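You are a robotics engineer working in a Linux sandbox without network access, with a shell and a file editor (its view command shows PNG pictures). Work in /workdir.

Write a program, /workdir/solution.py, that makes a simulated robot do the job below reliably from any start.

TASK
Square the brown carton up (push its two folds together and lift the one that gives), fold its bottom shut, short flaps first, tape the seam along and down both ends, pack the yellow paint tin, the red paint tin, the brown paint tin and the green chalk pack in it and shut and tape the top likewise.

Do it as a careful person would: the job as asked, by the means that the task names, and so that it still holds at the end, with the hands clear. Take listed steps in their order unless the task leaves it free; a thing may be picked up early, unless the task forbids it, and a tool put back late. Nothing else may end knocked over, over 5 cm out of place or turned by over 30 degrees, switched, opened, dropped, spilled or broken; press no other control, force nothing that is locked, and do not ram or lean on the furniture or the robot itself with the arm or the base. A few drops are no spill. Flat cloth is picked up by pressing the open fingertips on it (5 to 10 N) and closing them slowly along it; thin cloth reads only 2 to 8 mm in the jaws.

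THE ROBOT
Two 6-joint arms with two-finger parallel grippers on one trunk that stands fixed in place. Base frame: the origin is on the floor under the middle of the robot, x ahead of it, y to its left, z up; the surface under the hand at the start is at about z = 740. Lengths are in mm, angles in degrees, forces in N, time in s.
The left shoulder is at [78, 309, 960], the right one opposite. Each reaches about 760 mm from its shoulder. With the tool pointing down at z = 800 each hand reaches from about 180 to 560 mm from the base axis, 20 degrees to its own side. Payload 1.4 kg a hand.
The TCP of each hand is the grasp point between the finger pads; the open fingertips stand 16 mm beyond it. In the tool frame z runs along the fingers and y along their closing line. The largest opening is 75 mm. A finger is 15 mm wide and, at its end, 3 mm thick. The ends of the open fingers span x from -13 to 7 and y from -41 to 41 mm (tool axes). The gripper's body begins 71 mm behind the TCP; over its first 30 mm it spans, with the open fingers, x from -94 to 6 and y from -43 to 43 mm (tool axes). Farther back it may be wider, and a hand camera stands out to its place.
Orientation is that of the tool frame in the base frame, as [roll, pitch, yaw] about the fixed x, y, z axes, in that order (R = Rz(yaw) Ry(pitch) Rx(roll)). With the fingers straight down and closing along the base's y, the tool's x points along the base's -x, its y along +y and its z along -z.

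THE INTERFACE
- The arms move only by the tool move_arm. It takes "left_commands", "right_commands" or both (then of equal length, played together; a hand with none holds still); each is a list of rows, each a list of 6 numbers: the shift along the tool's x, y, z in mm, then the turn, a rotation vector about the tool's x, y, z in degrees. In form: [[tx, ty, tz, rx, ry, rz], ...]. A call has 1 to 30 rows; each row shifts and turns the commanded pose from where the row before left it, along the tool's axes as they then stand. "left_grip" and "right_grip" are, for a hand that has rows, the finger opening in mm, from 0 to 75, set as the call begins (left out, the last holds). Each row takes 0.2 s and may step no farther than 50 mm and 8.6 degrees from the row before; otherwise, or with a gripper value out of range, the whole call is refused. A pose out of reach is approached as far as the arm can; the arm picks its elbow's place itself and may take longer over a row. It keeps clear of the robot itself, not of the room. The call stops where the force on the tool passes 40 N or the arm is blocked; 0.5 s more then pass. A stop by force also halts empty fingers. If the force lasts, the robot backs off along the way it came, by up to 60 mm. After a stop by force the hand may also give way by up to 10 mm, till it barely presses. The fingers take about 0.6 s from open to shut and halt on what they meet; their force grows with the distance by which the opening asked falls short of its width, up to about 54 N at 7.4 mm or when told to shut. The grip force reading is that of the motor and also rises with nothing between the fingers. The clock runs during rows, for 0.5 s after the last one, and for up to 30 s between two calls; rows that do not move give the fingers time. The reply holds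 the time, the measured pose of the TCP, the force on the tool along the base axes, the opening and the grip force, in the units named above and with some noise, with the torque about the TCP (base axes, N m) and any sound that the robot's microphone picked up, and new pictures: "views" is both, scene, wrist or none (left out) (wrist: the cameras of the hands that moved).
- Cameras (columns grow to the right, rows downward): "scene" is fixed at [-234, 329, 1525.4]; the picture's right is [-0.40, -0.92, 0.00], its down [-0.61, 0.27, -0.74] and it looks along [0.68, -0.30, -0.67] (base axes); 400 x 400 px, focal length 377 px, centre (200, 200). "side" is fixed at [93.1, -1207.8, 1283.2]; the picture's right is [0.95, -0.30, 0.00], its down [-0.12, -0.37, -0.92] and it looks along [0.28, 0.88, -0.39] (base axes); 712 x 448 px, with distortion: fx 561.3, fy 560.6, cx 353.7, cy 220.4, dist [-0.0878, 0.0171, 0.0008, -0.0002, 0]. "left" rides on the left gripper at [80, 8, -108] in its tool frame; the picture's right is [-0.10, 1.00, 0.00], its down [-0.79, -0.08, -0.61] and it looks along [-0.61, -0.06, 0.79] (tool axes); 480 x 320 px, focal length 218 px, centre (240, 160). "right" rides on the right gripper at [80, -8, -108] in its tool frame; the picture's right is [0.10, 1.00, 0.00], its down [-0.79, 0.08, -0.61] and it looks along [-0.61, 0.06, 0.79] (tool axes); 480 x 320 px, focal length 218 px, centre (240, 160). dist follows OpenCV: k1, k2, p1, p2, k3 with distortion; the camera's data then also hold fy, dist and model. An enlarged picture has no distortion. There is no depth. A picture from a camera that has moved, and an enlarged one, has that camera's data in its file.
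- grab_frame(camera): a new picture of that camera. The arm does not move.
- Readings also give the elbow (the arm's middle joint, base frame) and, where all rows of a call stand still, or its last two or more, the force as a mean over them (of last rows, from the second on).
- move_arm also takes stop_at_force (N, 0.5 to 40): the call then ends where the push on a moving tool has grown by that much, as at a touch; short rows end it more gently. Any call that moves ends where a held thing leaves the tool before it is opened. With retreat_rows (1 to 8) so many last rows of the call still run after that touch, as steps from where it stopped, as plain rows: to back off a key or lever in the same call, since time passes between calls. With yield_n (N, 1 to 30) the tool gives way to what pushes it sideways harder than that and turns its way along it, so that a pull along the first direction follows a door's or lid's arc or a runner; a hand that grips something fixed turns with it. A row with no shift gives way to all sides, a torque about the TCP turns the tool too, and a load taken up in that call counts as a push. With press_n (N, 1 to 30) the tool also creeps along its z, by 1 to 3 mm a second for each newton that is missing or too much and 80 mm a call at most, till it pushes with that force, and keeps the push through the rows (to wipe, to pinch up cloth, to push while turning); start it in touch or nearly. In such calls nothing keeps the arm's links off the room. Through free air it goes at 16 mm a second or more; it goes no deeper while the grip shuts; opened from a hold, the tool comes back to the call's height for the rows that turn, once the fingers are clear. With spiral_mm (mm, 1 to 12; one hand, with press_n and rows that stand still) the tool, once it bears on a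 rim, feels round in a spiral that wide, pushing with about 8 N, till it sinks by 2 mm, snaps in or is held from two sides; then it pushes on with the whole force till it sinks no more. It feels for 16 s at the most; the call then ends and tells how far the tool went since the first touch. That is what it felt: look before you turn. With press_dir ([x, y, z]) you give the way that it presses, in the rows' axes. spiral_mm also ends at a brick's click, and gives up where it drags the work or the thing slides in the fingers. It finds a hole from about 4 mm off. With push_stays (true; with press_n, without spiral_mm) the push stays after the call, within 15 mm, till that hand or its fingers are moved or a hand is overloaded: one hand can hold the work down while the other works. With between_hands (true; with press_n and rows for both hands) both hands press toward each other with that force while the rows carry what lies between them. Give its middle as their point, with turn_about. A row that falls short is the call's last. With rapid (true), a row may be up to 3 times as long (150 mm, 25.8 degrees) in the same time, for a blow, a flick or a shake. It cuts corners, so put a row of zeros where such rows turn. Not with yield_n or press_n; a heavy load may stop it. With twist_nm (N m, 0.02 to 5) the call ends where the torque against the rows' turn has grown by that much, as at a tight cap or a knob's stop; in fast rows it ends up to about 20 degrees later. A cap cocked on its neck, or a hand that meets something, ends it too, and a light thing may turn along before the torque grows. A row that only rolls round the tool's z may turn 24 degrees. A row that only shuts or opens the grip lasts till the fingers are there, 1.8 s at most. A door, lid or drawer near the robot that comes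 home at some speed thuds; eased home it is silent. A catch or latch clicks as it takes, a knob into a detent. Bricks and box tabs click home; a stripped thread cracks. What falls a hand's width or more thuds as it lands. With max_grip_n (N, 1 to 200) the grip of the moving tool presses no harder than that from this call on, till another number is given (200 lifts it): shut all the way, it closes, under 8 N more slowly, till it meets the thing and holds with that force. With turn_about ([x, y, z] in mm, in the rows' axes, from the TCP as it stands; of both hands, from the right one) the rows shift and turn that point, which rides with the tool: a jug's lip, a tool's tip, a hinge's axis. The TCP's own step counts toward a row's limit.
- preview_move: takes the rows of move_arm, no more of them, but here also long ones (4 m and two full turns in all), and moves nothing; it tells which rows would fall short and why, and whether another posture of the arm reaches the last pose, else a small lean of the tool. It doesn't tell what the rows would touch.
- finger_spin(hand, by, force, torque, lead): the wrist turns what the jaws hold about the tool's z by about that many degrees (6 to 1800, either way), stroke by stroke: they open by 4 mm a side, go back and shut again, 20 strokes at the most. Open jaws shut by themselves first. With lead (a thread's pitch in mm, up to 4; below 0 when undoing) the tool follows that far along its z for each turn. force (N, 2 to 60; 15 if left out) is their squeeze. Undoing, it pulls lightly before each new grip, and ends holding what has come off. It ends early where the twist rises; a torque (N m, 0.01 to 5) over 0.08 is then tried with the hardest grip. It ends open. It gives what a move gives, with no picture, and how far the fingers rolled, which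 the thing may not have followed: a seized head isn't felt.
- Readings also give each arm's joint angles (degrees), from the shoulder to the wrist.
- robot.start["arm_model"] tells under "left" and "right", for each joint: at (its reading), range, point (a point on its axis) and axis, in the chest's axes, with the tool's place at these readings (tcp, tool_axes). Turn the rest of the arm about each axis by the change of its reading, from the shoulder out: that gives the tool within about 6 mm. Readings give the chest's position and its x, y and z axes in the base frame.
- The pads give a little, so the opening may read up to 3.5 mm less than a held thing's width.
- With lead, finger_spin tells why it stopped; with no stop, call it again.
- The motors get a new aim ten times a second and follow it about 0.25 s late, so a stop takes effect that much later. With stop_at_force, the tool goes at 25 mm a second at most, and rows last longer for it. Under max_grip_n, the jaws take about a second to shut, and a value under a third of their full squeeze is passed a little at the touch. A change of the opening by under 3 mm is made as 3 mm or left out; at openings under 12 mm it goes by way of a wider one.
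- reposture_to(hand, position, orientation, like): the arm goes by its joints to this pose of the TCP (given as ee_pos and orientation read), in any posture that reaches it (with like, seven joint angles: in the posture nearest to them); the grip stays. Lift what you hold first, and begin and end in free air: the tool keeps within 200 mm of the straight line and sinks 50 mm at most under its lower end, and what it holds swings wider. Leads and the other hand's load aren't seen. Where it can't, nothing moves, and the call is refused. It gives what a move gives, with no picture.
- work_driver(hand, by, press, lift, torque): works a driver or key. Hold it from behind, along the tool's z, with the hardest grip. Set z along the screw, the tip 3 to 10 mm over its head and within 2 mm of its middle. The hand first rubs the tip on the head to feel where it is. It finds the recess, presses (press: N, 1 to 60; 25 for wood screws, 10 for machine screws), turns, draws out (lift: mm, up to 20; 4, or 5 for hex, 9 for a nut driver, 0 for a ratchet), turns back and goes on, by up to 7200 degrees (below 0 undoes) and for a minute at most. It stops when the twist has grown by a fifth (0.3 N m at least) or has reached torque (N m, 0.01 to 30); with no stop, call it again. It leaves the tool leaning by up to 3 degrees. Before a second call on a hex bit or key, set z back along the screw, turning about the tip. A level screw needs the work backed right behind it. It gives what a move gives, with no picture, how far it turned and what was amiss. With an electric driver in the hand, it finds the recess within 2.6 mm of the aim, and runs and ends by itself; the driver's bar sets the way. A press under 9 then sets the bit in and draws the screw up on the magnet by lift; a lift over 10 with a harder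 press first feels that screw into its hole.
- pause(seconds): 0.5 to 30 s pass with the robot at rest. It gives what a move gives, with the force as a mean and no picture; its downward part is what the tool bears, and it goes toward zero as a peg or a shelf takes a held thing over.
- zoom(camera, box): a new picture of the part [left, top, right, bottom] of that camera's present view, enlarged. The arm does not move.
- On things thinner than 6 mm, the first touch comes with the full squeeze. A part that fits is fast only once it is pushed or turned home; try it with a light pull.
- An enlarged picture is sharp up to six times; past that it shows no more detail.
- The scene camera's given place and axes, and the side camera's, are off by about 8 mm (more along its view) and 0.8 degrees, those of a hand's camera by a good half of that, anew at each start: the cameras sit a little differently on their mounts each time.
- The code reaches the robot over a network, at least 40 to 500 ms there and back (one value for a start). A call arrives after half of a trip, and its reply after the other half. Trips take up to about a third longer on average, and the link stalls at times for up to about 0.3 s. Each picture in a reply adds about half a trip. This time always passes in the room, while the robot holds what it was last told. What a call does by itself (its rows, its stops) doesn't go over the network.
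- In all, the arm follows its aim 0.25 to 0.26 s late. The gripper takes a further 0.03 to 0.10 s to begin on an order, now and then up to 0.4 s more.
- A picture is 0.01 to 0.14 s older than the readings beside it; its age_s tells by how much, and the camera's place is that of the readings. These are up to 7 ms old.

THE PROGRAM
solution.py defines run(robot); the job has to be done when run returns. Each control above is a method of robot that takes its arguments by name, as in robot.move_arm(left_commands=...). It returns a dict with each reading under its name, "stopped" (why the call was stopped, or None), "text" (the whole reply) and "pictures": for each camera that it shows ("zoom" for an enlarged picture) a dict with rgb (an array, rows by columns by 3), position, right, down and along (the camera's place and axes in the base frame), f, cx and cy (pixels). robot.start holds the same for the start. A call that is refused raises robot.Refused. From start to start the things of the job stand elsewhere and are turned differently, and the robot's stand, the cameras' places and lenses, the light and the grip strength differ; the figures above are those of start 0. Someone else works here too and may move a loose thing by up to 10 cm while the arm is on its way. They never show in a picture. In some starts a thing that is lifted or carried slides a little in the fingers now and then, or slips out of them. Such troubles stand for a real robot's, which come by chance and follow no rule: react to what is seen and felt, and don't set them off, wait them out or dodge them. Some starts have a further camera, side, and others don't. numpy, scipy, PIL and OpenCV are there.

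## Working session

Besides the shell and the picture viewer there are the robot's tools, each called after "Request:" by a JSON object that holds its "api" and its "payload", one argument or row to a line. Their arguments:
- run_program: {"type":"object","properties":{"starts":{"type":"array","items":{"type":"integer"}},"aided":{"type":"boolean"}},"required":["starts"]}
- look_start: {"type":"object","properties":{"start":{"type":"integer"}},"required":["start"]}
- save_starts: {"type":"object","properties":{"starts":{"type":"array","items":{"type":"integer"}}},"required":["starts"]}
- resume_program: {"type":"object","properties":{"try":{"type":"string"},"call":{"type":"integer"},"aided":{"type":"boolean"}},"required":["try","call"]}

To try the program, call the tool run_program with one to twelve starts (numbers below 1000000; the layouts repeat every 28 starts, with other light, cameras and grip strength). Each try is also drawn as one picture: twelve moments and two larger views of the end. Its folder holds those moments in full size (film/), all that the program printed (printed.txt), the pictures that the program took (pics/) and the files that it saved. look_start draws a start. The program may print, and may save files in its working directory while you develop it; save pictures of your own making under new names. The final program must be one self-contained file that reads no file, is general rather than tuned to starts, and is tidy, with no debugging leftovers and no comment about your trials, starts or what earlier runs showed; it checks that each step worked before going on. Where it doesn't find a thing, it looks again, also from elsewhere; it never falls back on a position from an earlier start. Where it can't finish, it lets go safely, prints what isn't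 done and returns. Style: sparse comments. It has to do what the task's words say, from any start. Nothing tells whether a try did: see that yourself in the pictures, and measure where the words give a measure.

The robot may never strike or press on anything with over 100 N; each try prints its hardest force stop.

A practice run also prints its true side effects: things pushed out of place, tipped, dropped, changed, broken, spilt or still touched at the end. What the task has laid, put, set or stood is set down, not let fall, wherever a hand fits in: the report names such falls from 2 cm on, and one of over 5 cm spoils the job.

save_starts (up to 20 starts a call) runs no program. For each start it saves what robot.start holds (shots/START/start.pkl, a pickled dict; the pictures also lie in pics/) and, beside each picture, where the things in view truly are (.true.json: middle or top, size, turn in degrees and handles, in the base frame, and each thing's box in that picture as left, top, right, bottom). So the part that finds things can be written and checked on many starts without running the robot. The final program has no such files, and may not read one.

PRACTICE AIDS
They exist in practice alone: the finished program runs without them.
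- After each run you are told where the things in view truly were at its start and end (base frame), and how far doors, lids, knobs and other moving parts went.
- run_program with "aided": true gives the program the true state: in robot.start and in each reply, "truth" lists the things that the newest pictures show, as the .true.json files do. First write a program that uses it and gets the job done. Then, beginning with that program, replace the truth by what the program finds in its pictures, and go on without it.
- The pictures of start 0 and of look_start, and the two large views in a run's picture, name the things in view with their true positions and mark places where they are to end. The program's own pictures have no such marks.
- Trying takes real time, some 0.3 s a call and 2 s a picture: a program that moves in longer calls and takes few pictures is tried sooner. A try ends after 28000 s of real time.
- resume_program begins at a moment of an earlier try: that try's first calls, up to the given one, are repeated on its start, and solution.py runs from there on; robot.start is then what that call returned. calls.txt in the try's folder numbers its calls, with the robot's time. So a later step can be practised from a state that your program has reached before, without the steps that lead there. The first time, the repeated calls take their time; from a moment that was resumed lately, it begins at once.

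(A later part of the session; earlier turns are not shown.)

```bash
cd /workdir; cat src/30_poses.py; cat dev/harness.py tools/mock.py tools/b.sh tools/data.py tools/ed.py
```

```text
# ---------------------------------------------------------------- grips

GOODS = {'yellow': 'yellow paint tin', 'red': 'red paint tin', 'brown': 'brown paint tin', 'green': 'green chalk pack'}
SLOTS = {'yellow': (38, -1), 'red': (-38, 1), 'brown': (38, 1), 'green': (-38, -1)}
SIZES = {'yellow': (50, 50, 38), 'red': (50, 50, 38), 'brown': (50, 50, 38), 'green': (75, 45, 26), 'gun': (320, 20, 58)}
STRAIGHT, CLOSED = (0, 0, 0, 0), (90, 90, 90, 90)

# The tape gun lies on its side, the roll over its frame's origin. It tapes with the handle held the other way round.
ROLLER, GUN_MIDDLE, GUN_WEIGHT = V(105, -63, 29), V(-10, -10, 29), 4.7
GUN = V(*[(28 * cos(a), 28 * sin(a), 29, 32) for a in range(0, 360, 60)],
        *[(x, -24, 29, 20) for x in (-70, -100, -130, -160, -178)], (*ROLLER, 26), (70, -46, 29, 26))
TAPING = Pose((-82, -24, 29), Ry(-15) @ Rz(180) @ DOWN)
BEND = 19 * np.pi / 2
TAPE_END = 97 + BEND + 45


def block_of(name, spot):
    if name == 'leaflet':
        return Block(level(*spot) @ SHEET @ Pose((0, 148, -60)), 212, 150, 62)
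    if name == 'gun':
        return Block(level(*spot) @ Pose((-32, -20, 28)), 160, 64, 28)
    return Block(level(*spot) @ Pose(UP * SIZES[name] / 2), *V(*SIZES[name]) / 2)


def balls_of(name, grip):
    """A held thing's balls in the tool frame."""
    balls = GUN if name == 'gun' else V(*[(x, 0, SIZES[name][2] / 2, 24) for x in V(-1, 1) * (SIZES[name][0] / 2 - 20)])
    return np.c_[grip.inverse()(balls[:, :3]), balls[:, 3]]


def carrying(name, heading, tilt):
    """A grip, in the thing's frame, to set it elsewhere."""
    if name == 'gun':
        return Pose((-85, -24, 29), hand(heading, tilt))
    return place(V(0, 0, 20 if name == 'green' else 28), hand(heading, tilt), V(-3, 0, 10 if name == 'green' else 7))


def packing(name, heading):
    """A shallow grip that keeps the camera over the flaps when the thing stands in the carton."""
    return place(V(0, 0, SIZES[name][2] - 2), hand(heading, -8), V(-12 if name == 'green' else -3, 0, 8))


def in_slot(carton, name, inset, z):
    u, s = SLOTS[name]
    R = Rz(carton.yaw) @ Ry(-np.interp(z, (140, 225), (0, 18))) @ hand(-90 * s, -8)
    return place(level(*carton.spot)(u, s * (41 - inset), z), R, V(-3, 0, 8))


def at_fold(flat, side, u, z, inward=0, down=0, lean=30):
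    """Shut fingertips at one fold of the flat carton; u counts from the middle of the wall that stays down."""
    s, frame = SIDE[side], level(*flat.spot)
    pose = frame @ place(V(u - 70, 0, z), Ry(-s * lean) @ hand(90, 0), TIP if s > 0 else EDGE)
    return pose.pushing(frame.R @ V(s * inward, 0, -down))


def raising(flat, hinge, angle, share=1, out=0):
    """The right hand on the rising fold, with the push that keeps it from slipping off."""
    angles = (0, 12, 25, 40, 60, 95, 105, 120, 160)
    inward = share * np.interp(angle, angles, (24, 24, 14, 9, 6, 4.5, 3.2, 2, 1))
    down = share * np.interp(angle, angles, (0, 1.8, 2.6, 2.7, 2.8, 3.5, 6, 6, 5))
    return at_fold(flat, 'right', hinge[0] + 140 * cos(angle) - inward / 3 + out, hinge[1] + 140 * sin(angle), inward, down)


def backing(flat, angle, share=1):
    """The left hand at the fold that stays down."""
    return at_fold(flat, 'left', -106, 2, share * np.interp(angle, (12, 40, 95, 105), (24, 9, 4, 0)),
                   np.interp(angle, (12, 60), (8, 3)), np.interp(angle, (40, 100), (30, 48)))


def long_hinge(carton, s):
    return carton.rim @ Pose(s * V(70 * cos(carton.shear), 1.7 + 70 * sin(carton.shear), 0))


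def pinch(carton, s, along, lean, bend=0, flip=1):
    """A grip on the long flap at side s, bent inward by bend, with the fingers leaning along it."""
    y, z = V(0, flip, 0), -V(sin(lean), 0, cos(lean))
    return long_hinge(carton, s) @ Pose((0, 0, 0), Rx(s * bend)) @ Pose((along, 0, 54), np.c_[np.cross(y, z), y, z])


def steadying(carton, side):
    """A hold on the long flap about which the other hand's push on a short flap turns the walls toward square."""
    return pinch(carton, -SIDE[side], -60 * SIDE[side], -48 * SIDE[side], flip=SIDE[side])


def standing_up(lying, spot, share):
    """The left hand that tips the lying carton onto its far end by the upper flap."""
    carton = lying.at(lying.spot + share * (spot - lying.spot), roll=90 * share - 90)
    grip = pinch(carton, 1, -50, -45, np.interp(share, (0, 1 / 3, 1), (-25, -8, -7)))
    return grip.moved(0, 0, np.interp(share, (0, 0.22, 1), (0, 20, 30)))


def on_short_flap(rim, side, angle, out=0, force=0):
    s = -SIDE[side]
    normal = rim.R @ V(s * cos(angle), 0, sin(angle))
    R = rim.R @ hand(90 + 90 * s, np.interp(angle, (90, 130, 165), (35, 22, 5)))
    hinge = V(s * 100, -s * np.interp(angle, (40, 90), (20, 0)), -3.5)
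    point = rim(hinge + V(-s * sin(angle), 0, cos(angle)) * np.interp(angle, (0, 90, 140), (58, 54, 50)))
    return place(point + normal * (3.5 + 10 * abs(normal @ R[:, 0]) + out), R, PAD).pushing(-force * normal)


def on_both_short_flaps(carton, s, z, force=0):
    n, tilt = (-35, 12) if s > 0 else (-8, 8)
    return (carton.rim @ place(V(0, n, z), hand(90, np.interp(z, (25, 90), (tilt, 25))), PAD)).pushing(-force * UP)


def bending(carton, s, angle):
    """The left hand on a long flap, with the crease's moment and a push that keeps the carton down."""
    pose, hinge = pinch(carton, s, -86, -83, angle), long_hinge(carton, s)
    pose = pose.pushing(-3 * min(1, angle / 10 + 0.3) * UP, pose.inverse()(hinge(-86, 0, 0)))
    return pose.twisting(0.28 * s * min(1, angle / 25) * hinge.R[:, 0])


def on_both_long_flaps(carton, z, force=0):
    return (carton.rim @ place(V(-72, 0, z), hand(0, 42), V(5, 0, 16))).pushing(-force * UP)


def beside_seam(carton, z, force=0, brace=0):
    pose = place(carton.rim(0, 52, z), Rz(carton.yaw + 28) @ hand(-90, 50) @ Rz(-90), PAD)
    return pose.pushing(-force * UP - brace * carton.rim.R[:, 0])


def astride(frame, side, splay, pitch, at, half=103.5, out=0, force=0):
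    """Shut fingers against the wall that faces their arm, tipped onto the corner that doesn't slip."""
    s = SIDE[side]
    along, inward = V(0, sin(pitch), cos(pitch)), V(s, 0, 0)
    y, z = s * (sin(splay) * along - cos(splay) * inward), cos(splay) * along + sin(splay) * inward
    pose = frame @ place(V(-s * (half + 2 + out), *at), np.c_[np.cross(y, z), y, z] @ Ry(-6), PAD)
    return pose.pushing(force * s * frame.R[:, 0], PAD)


def track(distance):
    """The roller's middle at a distance along the tape from the middle of the seam, and the surface's normal and run."""
    end, past = -np.sign(distance), abs(distance) - 97
    angle = end * 90 * np.clip(past / BEND, 0, 1)
    normal = V(sin(angle), 0, cos(angle))
    return V(end * min(abs(distance), 97), 0, -3.5 - max(0, past - BEND)) + 19 * normal, normal, V(-cos(angle), 0, sin(angle))


def distance_on_track(point):
    u, z = abs(point[0]) - 97, point[2] + 3.5
    return -np.sign(point[0]) * (97 + (u if u < 0 else BEND - z if z < 0 else BEND * atan(u, z) / 90))


def rolling(rim, point, lean):
    return rim @ place(point, Ry(-lean) @ V([0, 1, 0], [0, 0, -1], [-1, 0, 0]), ROLLER) @ TAPING


def gun_lean(distance):
    return np.interp(distance, (-35, 82, 95), (0, 52, 58))


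import pickle, sys, types, time, traceback, os
np.set_printoptions(precision=1, suppress=True, linewidth=220)
def _register():
    m = sys.modules.get(__name__) or sys.modules.setdefault(__name__, types.ModuleType(__name__))
    for k in ('Pose', 'Block', 'Arm', 'Carton', 'View'): setattr(m, k, globals()[k])
class _Un(pickle.Unpickler):
    def find_class(s, mod, name): return globals()[name] if name in ('Pose', 'Block', 'Arm', 'Carton', 'View') else super().find_class(mod, name)
class Counter:
    def __init__(s, robot, n=0): s._r = robot; s.n = n; s.start = robot.start; s.Refused = robot.Refused; s.truth = {}; s.fresh = set()
    def __getattr__(s, k):
        f = getattr(s._r, k)
        def g(**kw):
            r = f(**kw); s.n += 1; s.last = r
            for t in r.get('truth', []): n = t['name'].replace('brown carton ', ''); s.truth[n] = t; s.fresh.add(n)
            return r
        return g
def fmt(x):
    if isinstance(x, Carton): return f'[{x.x:.0f} {x.y:.0f} {x.yaw:.1f} r{x.roll:.0f} s{x.shear:.0f} U' + ','.join('%.0f' % a for a in x.upper) + ' L' + ','.join('%.0f' % a for a in x.lower) + ']'
    if isinstance(x, (float, np.floating)): return '%.2f' % x
    if isinstance(x, dict): return ' '.join(f'{k}{fmt(v)}' for k, v in x.items())
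    if isinstance(x, (list, tuple)): return '(' + ' '.join(map(fmt, x)) + ')'
    return str(x)
class Dev(Job):
    gauge = Pose((0, 0, 0))
    def say(s, *a):
        with open('log.txt', 'a') as f: print(s.robot.n, *map(fmt, a), file=f)
    def snap(s, side):
        pic = s.robot.grab_frame(camera=side)['pictures'][side]; v = View(pic, s.arms[side]); v.n = s.robot.n; v.raw = pic['rgb']; return v
    def true_carton(s):
        T, F = s.robot.truth, s.robot.fresh; g = lambda n: s.gauge(T[n]['centre']); o = []
        if {'back wall', 'brown carton'} <= F: o.append((g('back wall') + g('brown carton')) / 2)
        elif {'left wall', 'right wall'} <= F: o.append((g('left wall') + g('right wall')) / 2)
        if 'brown carton' in F: o += ['y%.1f' % (wrap(T['brown carton']['yaw'] + atan(s.gauge.R[1, 0], s.gauge.R[0, 0]) + 70, 180) - 70), 't%s' % T['brown carton'].get('tilt')]
        for n in ('right wall', 'left wall'):
            if n in F: o.append('s%.0f' % T[n]['now']); break
        return o + [''.join(w[0] for w in n.replace('back', 'k').split()[:2]) + '=%.0f' % T[n]['now'] for n in sorted(F) if 'flap' in n and 2.5 < abs(T[n]['now']) and abs(T[n]['now'] - 90) > 1.5]
    def probe(s, *a):
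        if PROBE: s.robot.fresh = set(); s.robot.grab_frame(camera='scene'); s.say('   probe', *a, '|', *s.true_carton())
    def report(s, what, *a, views=None, **k):
        T = s.robot.truth; extra = []
        if what == 'calibrate' and 'back wall' in T:
            w = T['back wall']; yaw = atan(w['axis'][1], w['axis'][0]) + 90; yaw = a[0][2] + wrap(yaw - a[0][2], 180)
            true = level(*w['centre'][:2], atan(w['axis'][1], w['axis'][0]) + 90) @ Pose((-70, 0, 0))
            s.gauge = level(*a[0]) @ level(*true.p[:2], yaw).inverse(); extra = ['true', true.p[:2], yaw]
        if what == 'calibrate': extra += [arm.offset for arm in s.arms.values()]
        if what == 'survey':
            for n, x in a[0].items():
                t = T.get(GOODS.get(n, {'gun': 'red tape gun', 'leaflet': 'carton leaflet'}.get(n)))
                if t: extra += [n, (x[:2] - s.gauge(V(*t['centre']) + (n == 'gun') * Rz(t['yaw']) @ V(36, 8.5, 0))[:2])]
            extra += ['table', s.table[:, 0].min(0), s.table[:, 0].max(0)]
        if what == 'close':
            t = T.get(GOODS.get(a[0], 'red tape gun')); extra = [find_thing.score, find_thing.seen]
            if t: extra += ['true', s.gauge(V(*t['centre']) + (a[0] == 'gun') * Rz(t['yaw']) @ V(36, 8.5, 0)), t['yaw'], t.get('tilt')]
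        if what == 'TROUBLE': extra = [l.strip().split(', ')[-1][3:] for l in traceback.format_exc().split('\n') if 'File' in l][1:]
        if what == 'tape': extra = [tape_shown.contrast]; tape_shown.contrast = []
        if what == 'look': extra = ['| true'] + s.true_carton()
        if views is not None:
            _register(); s.robot.fresh = set()
            pickle.dump((what, a, k, [(v.arm.side, v.q, cv2.imencode('.png', v.raw)[1], v.f, v.centre) for v in views], s.arms, s.gauge, T), open('v_%04d_%s.pkl' % (s.robot.n, what), 'wb'))
        s.say(what, *a, *extra)
    def send(s, commands, rest=0, **o):
        try: super().send(commands, rest, **o)
        finally:
            for h in commands:
                w = s.arms[h].__dict__.pop('worst', (99,))
                if w[0] < -0.5: s.say('  LIMIT', h, V(*w))
                a = s.arms[h]
                with open('trace.txt', 'a') as f: print(s.robot.n, h[0], 'tip', a.pose(TIP), 'err', a.pose(TIP) - a.aim(TIP), 'rot', rotvec(a.pose.R @ a.aim.R.T), 'F', a.aim.wrench[:3], a.force, 'w', a.width, file=f)
            g = gap_between(*[a.balls(a.q) for a in s.arms.values()])
            if g < 8: s.say('  NEAR', round(g))
            heard = s.reply.get('heard')
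            if heard and 'rip' != str(heard): s.say('  heard', heard)
def run(robot):
    _register(); first = 0
    if RESUME:
        first = RESUME[1]; n, state = _Un(open(f'/workdir/runs/{RESUME[0]}/state_{first}.pkl', 'rb')).load()
        job = Dev.__new__(Dev); job.__dict__.update(state); job.robot = Counter(robot, n)
    else: job = Dev(Counter(robot))
    import builtins; globals()['print'] = lambda *a, **k: builtins.print(*a, **k) if k else job.say(*a)
    t0 = time.time()
    for i, (name, step) in enumerate(job.steps()):
        if i < first: continue
        pickle.dump((job.robot.n, {k: v for k, v in job.__dict__.items() if k not in ('robot', 'reply')}), open(f'state_{i}.pkl', 'wb'))
        job.say('==', i, name, 't%.0f real %.0f cpu %.0f' % (getattr(job, 'reply', robot.start)['time_s'], time.time() - t0, time.process_time()))
        if i >= LAST: break
        try: job.do(step)
        except Exception as e:
            job.say('FAILED', [l.strip()[18:] for l in traceback.format_exc().split('\n') if 'File' in l][1:], repr(e)); builtins.print('FAILED', i, name, job.robot.n, repr(e)); return
    builtins.print('done', job.robot.n)
import sys,pickle,time,traceback; sys.path.insert(0,'/workdir/tools')
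from tru import shot
exec(compile(''.join(open(f'/workdir/src/{f}.py').read() for f in ('10_base','20_sight','30_poses','40_job','50_steps')),'all.py','exec'))
np.set_printoptions(precision=0,suppress=True,linewidth=200)
L=pickle.load(open('/workdir/scratch/layouts.pkl','rb'))
EDGE=[170,230,240,385,230,220,230,200,240,220,320,240,220,190,310,320,330,175,200,330,215,335,250,300,290,235,235,285]
SHOW=sys.argv[1].split(',')
class R:
    n=0; start=shot(0); Refused=KeyError
class M(Job):
    def report(s,w,*a,**k):
        if SHOW==['low'] and (w=='station' and a[2]<4 and a[3]>a[2]-2.5 or w=='drag' and a[-1].min()<3 or w=='slide' and a[-1]<4 or w=='rake'): print('  ',s.now,w,*[round(float(x),1) if isinstance(x,(float,np.floating)) else x for x in a])
        if w in SHOW or SHOW==['all'] and w not in('roll','pinch','packed','short','hinge','inhand','inside'): print('  ',w,*[round(float(x),1) if isinstance(x,(float,np.floating)) else x for x in a])
    def send(s,commands,rest=0,**o):
        s.robot.n+=1
        for h in commands:
            a=s.arms[h]; a.q=a.q_aim; a.width=o.get(h+'_grip',a.width); w=a.__dict__.pop('worst',(99,))
            if w[0]<-0.5: print('   LIMIT',s.now,h,V(*w))
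            if a.width==0 and s.want: a.width=s.want
            own=a.balls(a.q)
            for n,b in s.blocks.items():
                if n not in('carton',s.target) and b.gap(own)<0: print('   HIT',s.now,h,n,round(b.gap(own)))
        g=gap_between(*[a.balls(a.q) for a in s.arms.values()])
        if g<0: print('   NEAR',s.now,round(g))
    want=0; target=None
    def lift(s,side,name,grip):
        s.want=20 if name=='gun' else SIZES[name][1]; r=super().lift(side,name,grip); s.want=0; return r
    def pick(s,side,name,choose): s.target=name; return super().pick(side,name,choose)
    def put(s,side,spot): s.report('put',s.grips[side][0],spot); super().put(side,spot)
    def rake(s,name): s.report('rake',name); super().rake(name)
    def snap(s,side):
        v=View.__new__(View); v.arm=s.arms[side]; v.q=v.arm.q; return v
    def check_pinch(s,side): pass
    def push_folds(s,flat): s.expected=[sheared(flat,85)]
    def glances(s): return []
    def calibrate(s,*a): pass
    def survey(s):
        l=s.l; s.blocks.pop('unseen'); s.note_carton(Carton(*l['flat'])); e=s.edge
        s.table=np.float32([[e,-800],[e,430],[e+700,430],[e+700,-800]])[:,None]
        for n in ('leaflet','gun',*GOODS): s.note(n,l[n])
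    def locate(s,name,views=()): pass
    def still_there(s,side,name): return True
    def look(s):
        g=(s.expected+[s.carton])[0]; s.blocks['carton']=g.block; s.rest(); s.views=[]
        for side,k in SIDE.items():
            if not s.view(side,g.block.pose.p,-45*k): print('   NO VIEW',side,g)
            s.rest(side)
        s.note_carton(g); return g
    def crease_short_flap(s,*a): pass
def tape_shown(views,rim): return [1+(unit(rim.inverse()(v.camera().p)-V(103,0,-20))[0]) for v in views]
Roller.roll=lambda s,d,f,lean=None,left=None:(s.bench.move(left,s.pose(d,gun_lean(d) if lean is None else lean,f)),0)[1]
for i in map(int,sys.argv[3:]):
    j=M(R()); j.l=L[i]; j.edge=EDGE[i]; t=time.time(); print('start',i)
    for k,(name,step) in enumerate(j.steps()[:int(sys.argv[2])]):
        j.now=k
        try: step()
        except Trouble as e: print('   TROUBLE',k,e); break
    print('  calls',j.robot.n,'cpu',round(time.time()-t))
#!/bin/bash
# b.sh LAST [run stage] [extra.py] : development build
cd /workdir; R=None; [ -n "$2" ] && R="('$2',$3)"
{ cat src/10_base.py src/20_sight.py src/30_poses.py src/40_job.py src/50_steps.py; echo; echo "LAST=${1:-99}; RESUME=$R; PROBE=${PROBE:-0}"; cat dev/harness.py $4; } > solution.py; python3 -m py_compile solution.py
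[ -n "$2" ] && grep "== $3 " runs/$2/log.txt; true
import pickle,glob,sys,time
exec(compile(''.join(open(f'/workdir/src/{f}.py').read() for f in ('10_base','20_sight','30_poses','40_job','50_steps')),'all.py','exec'))
np.set_printoptions(precision=1,suppress=True,linewidth=200)
class Un(pickle.Unpickler):
    def find_class(s,mod,name): return globals()[name] if name in ('Pose','Block','Arm','Carton','View') else super().find_class(mod,name)
def load(path):
    what,a,k,vs,arms,gauge,T=Un(open(path,'rb')).load(); views=[]
    for side,q,png,f,c in vs:
        arms[side].q=q; v=View(dict(rgb=cv2.imdecode(png,1),f=f,cx=c[0],cy=c[1]),arms[side]); views.append(v)
    return a,k,views,gauge,T
def files(run,what='*'): return sorted(glob.glob(f'/workdir/runs/{run}*/v_*_{what}.pkl'))
def paint(v,parts,colour,reach=3,scale=1):
    im=cv2.resize(np.uint8(v.rgb*(0.6+0.4*v.shown[...,None])),None,fx=scale,fy=scale)
    if parts is not None:
        for p in v.outline(parts)[3]: cv2.circle(im,np.int32(p*scale).tolist(),1,(0,0,255),-1)
        for p in v.edges(parts,colour,reach)[3]: cv2.circle(im,np.int32(p*scale).tolist(),1,(255,0,255),-1)
    return im
def mont(ims,cols=3,out='/workdir/scratch/a.png'):
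    ims=list(ims); ims+=[ims[0]*0]*(-len(ims)%cols)
    cv2.imwrite(out,np.vstack([np.hstack(ims[i:i+cols]) for i in range(0,len(ims),cols)])[...,::-1])
def sub(p,*pairs):
    p='/workdir/'+p; s=open(p).read()
    for a,b in pairs:
        assert s.count(a)==1,(p,a,s.count(a))
        s=s.replace(a,b)
    open(p,'w').write(s)
def between(p,a,b,new):
    p='/workdir/'+p; s=open(p).read(); i=s.index(a); j=s.index(b,i) if b else len(s)
    open(p,'w').write(s[:i]+new+s[j:])
```

```bash
cd /workdir; cat src/40_job.py
```

```text
# ---------------------------------------------------------------- looking and moving things

def resting(side):
    return Pose((300, 400 * SIDE[side], 1040), hand(0, 10))


def between(a, b, count=None):
    count = count or int(np.linalg.norm((b.spot - a.spot) / (18, 18, 7))) + 3
    return [a.at(a.spot + k * (b.spot - a.spot), roll=a.roll + k * (b.roll - a.roll)) for k in np.linspace(0, 1, count)]


class Bench(Body):
    def __init__(self, robot):
        super().__init__(robot)
        self.blocks = {'stand': Block(Pose((20, 0, 860)), 150, 420, 35), 'unseen': Block(level(500, 0), 400, 700, 70),
                       'leaflet': Block(level(586, 0, -90) @ SHEET @ Pose((0, 148, -60)), 700, 150, 62)}
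        self.spots, self.grips, self.views, self.expected = {}, {}, [], []
        self.table = self.carton = self.gun_home = None
        self.rng = np.random.default_rng(1)

    def note(self, name, spot):
        self.spots[name], self.blocks[name] = V(*spot), block_of(name, spot)

    def note_carton(self, carton):
        self.carton, self.blocks['carton'], self.expected = carton, carton.block, []

    def rest(self, *sides):
        for side in sides or SIDE:
            arm = self.arms[side]
            if arm.width < 70 or np.abs(arm.joints(resting(side)) - arm.q).max() > 3:
                self.travel(side, resting(side), 75)

    def on_table(self, points):
        return np.array([cv2.pointPolygonTest(self.table, (float(p[0]), float(p[1])), True) for p in points])

    def clearance(self, block, *ignore):
        balls = block.balls
        return min(other.gap(balls) for name, other in self.blocks.items() if name not in ignore)

    def footing(self, carton):
        corners = carton.frame(slab((-103.5, 103.5), (-73.5 * sin(carton.shear), 73.5 * sin(carton.shear)), (-50.5, 50.5)))
        return min(self.on_table(corners).min() / 2 + 4, self.clearance(carton.block, 'carton') / 2)

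    def snap(self, side):
        return View(self.robot.grab_frame(camera=side)['pictures'][side], self.arms[side])

    def view(self, side, point, heading, distance=400, slant=40):
        """A picture of a point from about this direction."""
        arm, gap = self.arms[side], self.gap(side, 75)

        def pose(x):
            R = hand(x[0], x[1]) @ Rz(x[2])
            return place(point - x[3] * R[:, 2], R @ Ry(21), arm.mount.p)

        def margins(x):
            q = arm.joints(pose(x))
            yield slack(q)
            yield gap(q) / 3

        x, margin = nearest(margins, (heading, slant, 0, distance), (10, 7, 35, 35), (4, 3, 3, 3))
        if margin < 2:
            return []
        self.travel(side, pose(x), 75, rest=2)
        return [self.snap(side)]

    def study(self, side, point, count):
        """Pictures of a point from postures that differ as widely as they can."""
        arm, gap, rng, found = self.arms[side], self.gap(side, 75), self.rng, []
        for _ in range(2500):
            R = hand(rng.uniform(-100, 100), rng.uniform(-20, 60)) @ Rz(rng.uniform(-110, 110))
            sight = R @ V(-sin(25), 0, cos(25))
            if sight[2] < -0.55:
                q = arm.joints(place(point - sight * rng.uniform(240, 430), R, arm.mount.p))
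                found += [q] * bool(slack(q) > 8 and gap(q) > 30)
        chosen, views = [arm.q], []
        for _ in range(min(count, len(found))):
            chosen.append(found[np.linalg.norm(V(*found)[:, None] - V(*chosen), axis=2).min(1).argmax()])
        del chosen[0]
        while chosen:
            self.travel(side, arm.true(chosen.pop(np.abs(V(*chosen) - arm.q).max(1).argmin())), 75, rest=2)
            views.append(self.snap(side))
        self.rest(side)
        return views

    def glances(self):
        """Pictures of the whole table from high above it."""
        views = []
        for side, s in SIDE.items():
            for pose in (resting(side), Pose((400, 280 * s, 1120), hand(0, 28)),
                         Pose((350, 240 * s, 1080), hand(-10 * s, 18) @ Rz(80 * s))):
                self.travel(side, pose, 75, rest=2)
                views.append(self.snap(side))
            self.rest(side)
        return views

    def calibrate(self, views, flat, count):
        """Calibrates the arms on the flat carton, by these pictures and so many more from each hand."""
        for side in SIDE:
            views += self.study(side, V(*flat[:2], TABLE), count)
        flat, seen = fit_arms(views, flat)
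        self.report('calibrate', flat, seen, views=views)  #DEV
        for arm in self.arms.values():
            arm.aim = arm.true(arm.q_aim)
        if seen < 0.6:
            raise Trouble('the flat carton does not look as it should')
        self.note_carton(Carton(*flat[:2], wrap(flat[2] + 180 * turned_round(views, flat) + 90) - 90))

    def survey(self):
        """Finds the table and all that stands on it."""
        views = self.glances()
        flat = find_flat(views)
        if flat is None:
            for side, s in SIDE.items():
                views += self.study(side, V(450, 150 * s, TABLE), 3)
            flat = find_flat(views)
        if flat is None:
            raise Trouble('the flat carton is not to be seen')
        self.calibrate(views, flat, 5)
        self.table = find_table(views, V(*flat[:2], TABLE))
        leaflet = find_leaflet(views)
        if leaflet is not None:
            self.note('leaflet', leaflet)
        for name in ('gun', *GOODS):
            self.locate(name, views)
        del self.blocks['unseen']
        self.report('survey', self.spots)  #DEV

    def search(self, name, views):
        spots = grid((200, 820), (-750, 550), 10)
        spots = spots[self.on_table(spots) > 0]
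        for other in {'gun', 'leaflet', 'carton'} & set(self.blocks) - {name}:
            block = self.blocks[other]
            spots = spots[(np.abs(block.pose.inverse()(spots + 30 * UP)) > block.half + 5).any(1)]
        if name == 'gun':
            spots = around(hunt(views, 'red', drum(25, [55], 60), drum(58, [55], 45), spots)[1], 10, 10)
        return find_thing(views, name, spots)

    def locate(self, name, views=()):
        """Finds a thing in these pictures, or else in new ones from ever more places."""
        side = 'right' if name == 'gun' else 'left'
        views, s = list(views), SIDE[side]
        places = [(side, 450, 350 * s), (side, 600, 120 * s), (side, 330, 100 * s), (side, 550, 550 * s),
                  (OTHER[side], 450, -200 * s)]
        if name in self.spots:
            places.insert(0, (side, *self.spots[name][:2]))
        while True:
            spot = self.search(name, views) if views else None
            if spot is not None:
                return self.note(name, spot)
            if not places:
                raise Trouble(f'the {GOODS.get(name, "tape gun")} is not to be seen')
            eye, x, y = places.pop(0)
            views += self.view(eye, V(x, y, TABLE), atan(y - 300 * SIDE[eye], x - 60), 350, 20)
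            if eye != side:
                self.rest(eye)

    def look(self):
        """Finds the carton, in the state that the last move was to bring about or in the one before."""
        guesses, self.views = self.expected + [self.carton], []
        self.blocks['carton'] = guesses[0].block
        self.rest()
        for swing in (45, 10):
            for side, s in SIDE.items():
                self.views += self.view(side, guesses[0].block.pose.p, -swing * s)
                self.rest(side)
            carton, seen = max((find_carton(self.views, guess) for guess in guesses), key=lambda found: found[1])
            self.report('look', carton, seen, views=self.views, guesses=guesses)  #DEV
            if seen > 0.75:
                break
        if seen < 0.5:
            raise Trouble('the carton is not to be made out')
        self.note_carton(carton)
        return carton

    def reach(self, side, name, spot, grip):
        """The margins of a grip on a thing at this spot."""
        pose = level(*spot) @ grip
        for pose in (pose, pose @ Pose((0, 0, -65)), pose.moved(0, 0, 50)):
            yield self.room(name, **{side: (pose, OPEN)})
        balls = self.arms[side].balls(self.arms[side].joints(level(*spot) @ grip), OPEN[-len(PALM):])
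        yield height(balls) / 2
        yield self.blocks['carton'].gap(balls) / 2

    def pick(self, side, name, choose):
        """Lifts a thing by the grip that choose gives, if it gives one. It is looked at again from close by."""
        arm = self.arms[side]
        for _ in range(6):
            grip = choose()
            if grip is None:
                return False
            self.travel(side, level(*self.spots[name]) @ grip @ Pose((0, 0, -65)), 75, ignore=[name], rest=2)
            if self.still_there(side, name):
                self.move(**{side: level(*self.spots[name]) @ grip @ Pose((0, 0, -30))}, step=15, rest=2)
                if self.still_there(side, name) and self.lift(side, name, grip):
                    return True
            self.move(**{side: arm.aim @ Pose((0, 0, -50)), side + '_grip': 75})
            self.locate(name)
        raise Trouble(f'the {GOODS.get(name, "tape gun")} can not be picked up')

    def still_there(self, side, name):
        old, view = self.spots[name], self.snap(side)
        spot = find_thing([view], name, around(old, 20, 5), old[2])
        self.report('close', name, old, spot, views=[view])  #DEV
        if spot is None or np.hypot(*spot[:2] - old[:2]) > 20:
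            return False
        self.note(name, spot)
        return True

    def lift(self, side, name, grip):
        arm, pose = self.arms[side], level(*self.spots[name]) @ grip
        self.move(**{side: pose @ Pose((0, 0, -14))}, step=10)
        self.settle(side, within=1)
        self.move(**{side: pose}, step=7)
        self.grip(side, 0)
        if self.holds(side, name):
            if name == 'gun': self.report('inhand', grip.R[0, 0], views=[self.snap(side)])  #DEV
            arm.held, self.grips[side] = balls_of(name, grip), (name, grip)
            arm.load = (GUN_WEIGHT, grip.inverse()(GUN_MIDDLE)) if name == 'gun' else None
            try:
                self.move(**{side: [pose.moved(0, 0, 15), pose.moved(0, 0, 48)]}, step=12, rest=3)
            except Trouble:
                pass
            if self.holds(side, name):
                del self.blocks[name]
                return True
        self.report('missed', name, arm.width)  #DEV
        self.empty(side)
        self.grip(side, 75)
        return False

    def holds(self, side, name):
        return abs(self.arms[side].width - SIZES[name][1]) < 7

    def empty(self, side):
        self.arms[side].load, self.arms[side].held = None, NOTHING
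        self.grips.pop(side, None)

    def put(self, side, spot):
        name, grip = self.grips[side]
        pose = level(*spot) @ grip
        self.travel(side, pose.moved(0, 0, 48))
        self.move(**{side: pose.moved(0, 0, 10)}, step=15)
        self.settle(side, within=1)
        self.move(**{side: pose}, step=4)
        self.empty(side)
        self.note(name, spot)
        self.move(**{side: pose})
        self.grip(side, 75)
        self.move(**{side: [pose @ Pose((0, 0, -30)), pose.moved(0, 0, 30) @ Pose((0, 0, -50))]}, rest=2)
        if not self.still_there(side, name):
            self.locate(name)

    def let_go(self):
        """Puts back what the hands hold, frees them and takes them out of the way."""
        for side, arm in self.arms.items():
            name = self.grips.get(side, [None])[0]
            if name is None or not self.holds(side, name):
                self.empty(side)
                with suppress(Trouble):
                    self.move(**{side: arm.pose})
                    self.grip(side, min(arm.width + 12, 75))
                    if self.gap(side)(arm.q) < 25:
                        self.move(**{side: (arm.aim @ Pose((0, 0, -40))).moved(0, 0, 30)}, step=12)
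                    self.rest(side)
        for side, (name, _) in list(self.grips.items()):
            self.put(side, self.spots[name])
        self.rest()

    def best_grip(self, name):
        """The left hand's most comfortable grip on one of the goods, and its margin."""
        spot = self.spots[name]
        bearing = atan(spot[1] - 300, spot[0] - 60) - spot[2]
        centre, steps, counts = (bearing, 20), (15, 5), (4, 7)
        if name == 'green':
            centre, steps, counts = (bearing - wrap(bearing, 180), 20), (10, 5), (1, 7)
        x, margin = nearest(lambda x: self.reach('left', name, spot, carrying(name, *x)), centre, steps, counts)
        return carrying(name, *x), margin

    def packing_grip(self, name, spot):
        headings = (0, 180) if name == 'green' else V(0, -20, 20, -40, 40) - spot[2]
        return best_of((packing(name, heading) for heading in headings),
                       lambda grip: [10, *self.reach('left', name, spot, grip)])

    def parking(self, name, spot):
        """The margins of a spot at which one of the goods can wait."""
        yield (self.on_table([spot])[0] - 25) / 3
        yield (self.clearance(block_of(name, spot), name) - 15) / 2
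        yield self.packing_grip(name, spot)[1]

    def rake(self, name):
        """Draws a thing nearer that lies too far for a grip, with the fingers behind it."""
        x, y = self.spots[name][:2]
        frame = level(x, y, atan(y - 300, x - 60))
        way = [frame @ place(V(r, 0, z), hand(0, 49)) for r, z in ((0, 75), (48, 50), (52, 18), (-90, 18), (-80, 70))]
        self.travel('left', way[0], 40, ignore=[name])
        self.move(left=way[1:], step=12)
        self.note(name, (*frame(-130, 0, 0)[:2], self.spots[name][2]))
        self.locate(name)

    def park(self, name):
        """Sets one of the goods down on the left, out of the way and in easy reach."""
        def choose():
            grip, margin = self.best_grip(name)
            return grip if margin > 0 or name != 'green' else None

        for _ in range(3):
            if self.pick('left', name, choose):
                break
            self.rake(name)
        else:
            raise Trouble(f'the {GOODS[name]} is out of reach')
        grip = self.grips['left'][1]
        heading = atan(grip.R[1, 1], grip.R[0, 1]) - 90

        def margins(spot):
            yield 8 + spot[1] / 300
            yield from self.parking(name, spot)
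            yield from self.reach('left', name, spot, grip)

        spots = product(range(440, 279, -20), range(500, 259, -20), (0, -30, 30))
        self.put('left', best_of((V(x, y, wrap(yaw - heading)) for y, x, yaw in spots), margins)[0])

    def clear_table(self):
        while True:
            waiting = [name for name in GOODS if self.spots[name][1] < 265]
            if not waiting:
                return self.rest('left')
            self.park(max(waiting, key=lambda name: self.best_grip(name)[1] - self.spots[name][0] / 200))

    def shift_gun(self, spot):
        """Lays the tape gun down at another spot. Its first place is kept as the arm's posture, which no calibration alters."""
        def margins(x):
            for end in (self.spots['gun'], spot):
                yield from self.reach('right', 'gun', end, carrying('gun', 0, x[0]))

        self.pick('right', 'gun', lambda: carrying('gun', 0, nearest(margins, [25], [5], [4])[0][0]))
        grip = self.grips['right'][1]
        self.gun_home = self.gun_home or (self.right.joints(level(*self.spots['gun']) @ grip), grip)
        self.put('right', spot)
        self.rest('right')

    def station(self, margins, nominal, **state):
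        """The spot near the nominal one with the most room for a step, and whether the carton is as well off where it is."""
        def all_margins(spot):
            carton = self.carton.at(spot, **state)
            yield self.footing(carton)
            yield from margins(carton)

        steps = (15, 30, 6)
        spot, margin = nearest(all_margins, nominal, steps, (7, 7, 4))
        off = np.linalg.norm((self.carton.spot - spot) / steps)
        here = min(10, *all_margins(self.carton.spot))
        self.report('station', margins.__name__, spot, margin, here)  #DEV
        return spot, off < 0.3 or off < 2.5 and here > min(margin - 2.5, 5)

    def bring(self, margins, nominal):
        """Brings the carton to where a step has room."""
        for _ in range(4):
            spot, fine = self.station(margins, nominal)
            if fine:
                break
            limp = max(self.carton.upper + self.carton.lower) < 50
            self.expected = [self.carton.at(spot)]
            (self.slide if self.carton.roll == -90 else self.tow if limp else self.drag)(self.carton.at(spot))
            self.look()
        return self.carton

    def sweep(self, a, b):
        return min(self.footing(carton) for carton in between(a, b, 7)[1:])

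    def slide(self, goal):
        """Slides the flat carton under the right hand's open fingertips, by a detour if it needs one."""
        start = self.carton
        way = between(start, goal)
        if self.sweep(start, goal) < min(4, self.footing(start), self.footing(goal)) - 1:
            spot, _ = nearest(lambda x: (self.sweep(start, start.at(x)), self.sweep(start.at(x), goal)),
                              (start.spot + goal.spot) / 2, (30, 40, (goal.yaw - start.yaw) / 2), (3, 2, 1))
            way = between(start, start.at(spot)) + between(start.at(spot), goal)[1:]

        def pressing(x, carton, z, force=0):
            point = V(x[2], x[3], 0) @ Rz(goal.yaw) + z * UP
            return (level(*carton.spot) @ place(point, hand(x[0] - goal.yaw, x[1]), PAD)).pushing(-force * UP)

        def margins(x):
            for carton, z in ((start, 60), (start, 8), (way[len(way) // 2], 8), (goal, 8)):
                yield self.room(right=(pressing(x, carton, z), OPEN))

        x, margin = nearest(margins, ((goal.yaw - start.yaw) / 2 + 20, 5, 0, 0), (20, 5, 15, 15), (3, 3, 3, 3))
        self.report('slide', [c.spot for c in (start, way[len(way) // 2], goal)], x, margin)  #DEV
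        self.travel('right', pressing(x, start, 60), 75)
        self.move(right=pressing(x, start, 20), step=15)
        self.move(right=pressing(x, start, 7, 8), step=6)
        pull, twist = np.zeros(3), 0
        for carton in way[1:] + [goal] * 3:
            aim = pressing(x, carton, 7, 8)
            self.move(right=aim.pushing(pull).twisting(twist * UP), step=12, swing=4)
            pull = np.clip(pull + (0.2, 0.2, 0) * (aim(TIP) - self.right.pose(TIP)), -8, 8)
            twist = np.clip(twist + 0.1 * rotvec(aim.R @ self.right.pose.R.T)[2], -0.5, 0.5)
        self.move(right=[pressing(x, goal, 7, 3), pressing(x, goal, 14), pressing(x, goal, 70)], step=15)

    def pinch_flap(self, side, pose, approach, opening):
        self.travel(side, pose @ Pose((0, 0, -approach)), opening)
        self.move(**{side: pose}, step=15)
        self.grip(side, 0)
        self.check_pinch(side)

    def check_pinch(self, side):
        self.report('pinch', side, self.arms[side].width)  #DEV
        if not 1 < self.arms[side].width < 9:
            raise Trouble('the flap is not between the fingers')

    def let_flap_go(self, side, opening, retreat):
        self.grip(side, opening)
        self.move(**{side: self.arms[side].aim @ Pose((0, 0, -retreat))})

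    def tow(self, goal):
        """Takes the standing carton along by a long flap, as a squeeze would flatten it while its flaps are straight."""
        way = between(self.carton, goal)
        side, _ = best_of(SIDE, lambda h: (self.room(**{h: (steadying(c, h), SHUT)}) for c in way))
        self.pinch_flap(side, steadying(self.carton, side), 65, 60)
        self.move(**{side: [steadying(c, side).moved(0, 0, 6) for c in way] + [steadying(goal, side)]}, step=15, swing=4)
        self.let_flap_go(side, 40, 70)

    def carry(self, frames, holds, half, force):
        """Takes the carton through these frames between the two hands."""
        def both(frames, out=0, force=0):
            return {h: [astride(frame, h, *holds[h], half, out, force) for frame in frames] for h in SIDE}

        for side, (pose,) in both(frames[:1], 25).items():
            self.travel(side, pose, 0)
        self.settle(*SIDE, within=3)
        self.move(**both(frames[:1], 4), step=8)
        self.move(**both(frames[:1], 0, force))
        self.move(**both(frames[1:], 0, force), step=12, swing=4)
        self.move(**both(frames[-1:], 3))
        self.move(**both(frames[-1:], 25), step=8)

    def astride_room(self, carton, side, pose):
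        arm = self.arms[side]
        q = arm.joints(pose)
        if slack(q) < 0:
            return slack(q)
        balls = arm.balls(q, SHUT)
        return min(self.room(**{side: (pose, SHUT)}), height(balls) / 1.5, 1.5 * carton.block.gap(balls[balls[:, 3] > 10]))

    def drag(self, goal):
        """Drags the standing carton between both hands toward the goal, halfway if one hold can't do it all."""
        start, walls = self.carton, ((0, 103.5), (-90, 73.5))
        at = (0, -25 if start.lower == CLOSED else -65)
        holds = list(product((35, 45, 55), range(120, 241, 15)))

        @lru_cache(None)
        def rooms(carton):
            return np.array([[[min(self.astride_room(carton, side, astride(carton.rim @ level(0, 0, yaw, 0), side, *hold, at, half, out))
                                   for out in (0, 25)) for hold in holds] for side in SIDE] for yaw, half in walls])

        def leg(a, b):
            return min(np.minimum(rooms(a), rooms(b)).max(2).min(1).max(), self.sweep(a, b) + 4)

        def legs(spot):
            yield self.footing(start.at(spot))
            yield leg(start, start.at(spot))
            yield leg(start.at(spot), goal)

        if leg(start, goal) < 5:
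            spot, margin = nearest(legs, (max(start.x, goal.x) - 40, -30, -48), (25, 50, 8), (2, 2, 1), 8)
            if margin > leg(start, goal) + 2:
                goal = start.at(spot)
                self.expected = [goal]
        way = between(start, goal, 5)
        table = np.min([rooms(carton) for carton in way[::2]], axis=0)
        k = table.max(2).min(1).argmax()
        self.report('drag', start.spot, goal.spot, walls[k], [holds[row.argmax()] for row in table[k]], table[k].max(1))  #DEV
        self.carry([carton.rim @ level(0, 0, walls[k][0], 0) for carton in way],
                   {side: (*holds[row.argmax()], at) for side, row in zip(SIDE, table[k])}, walls[k][1], 8)
```

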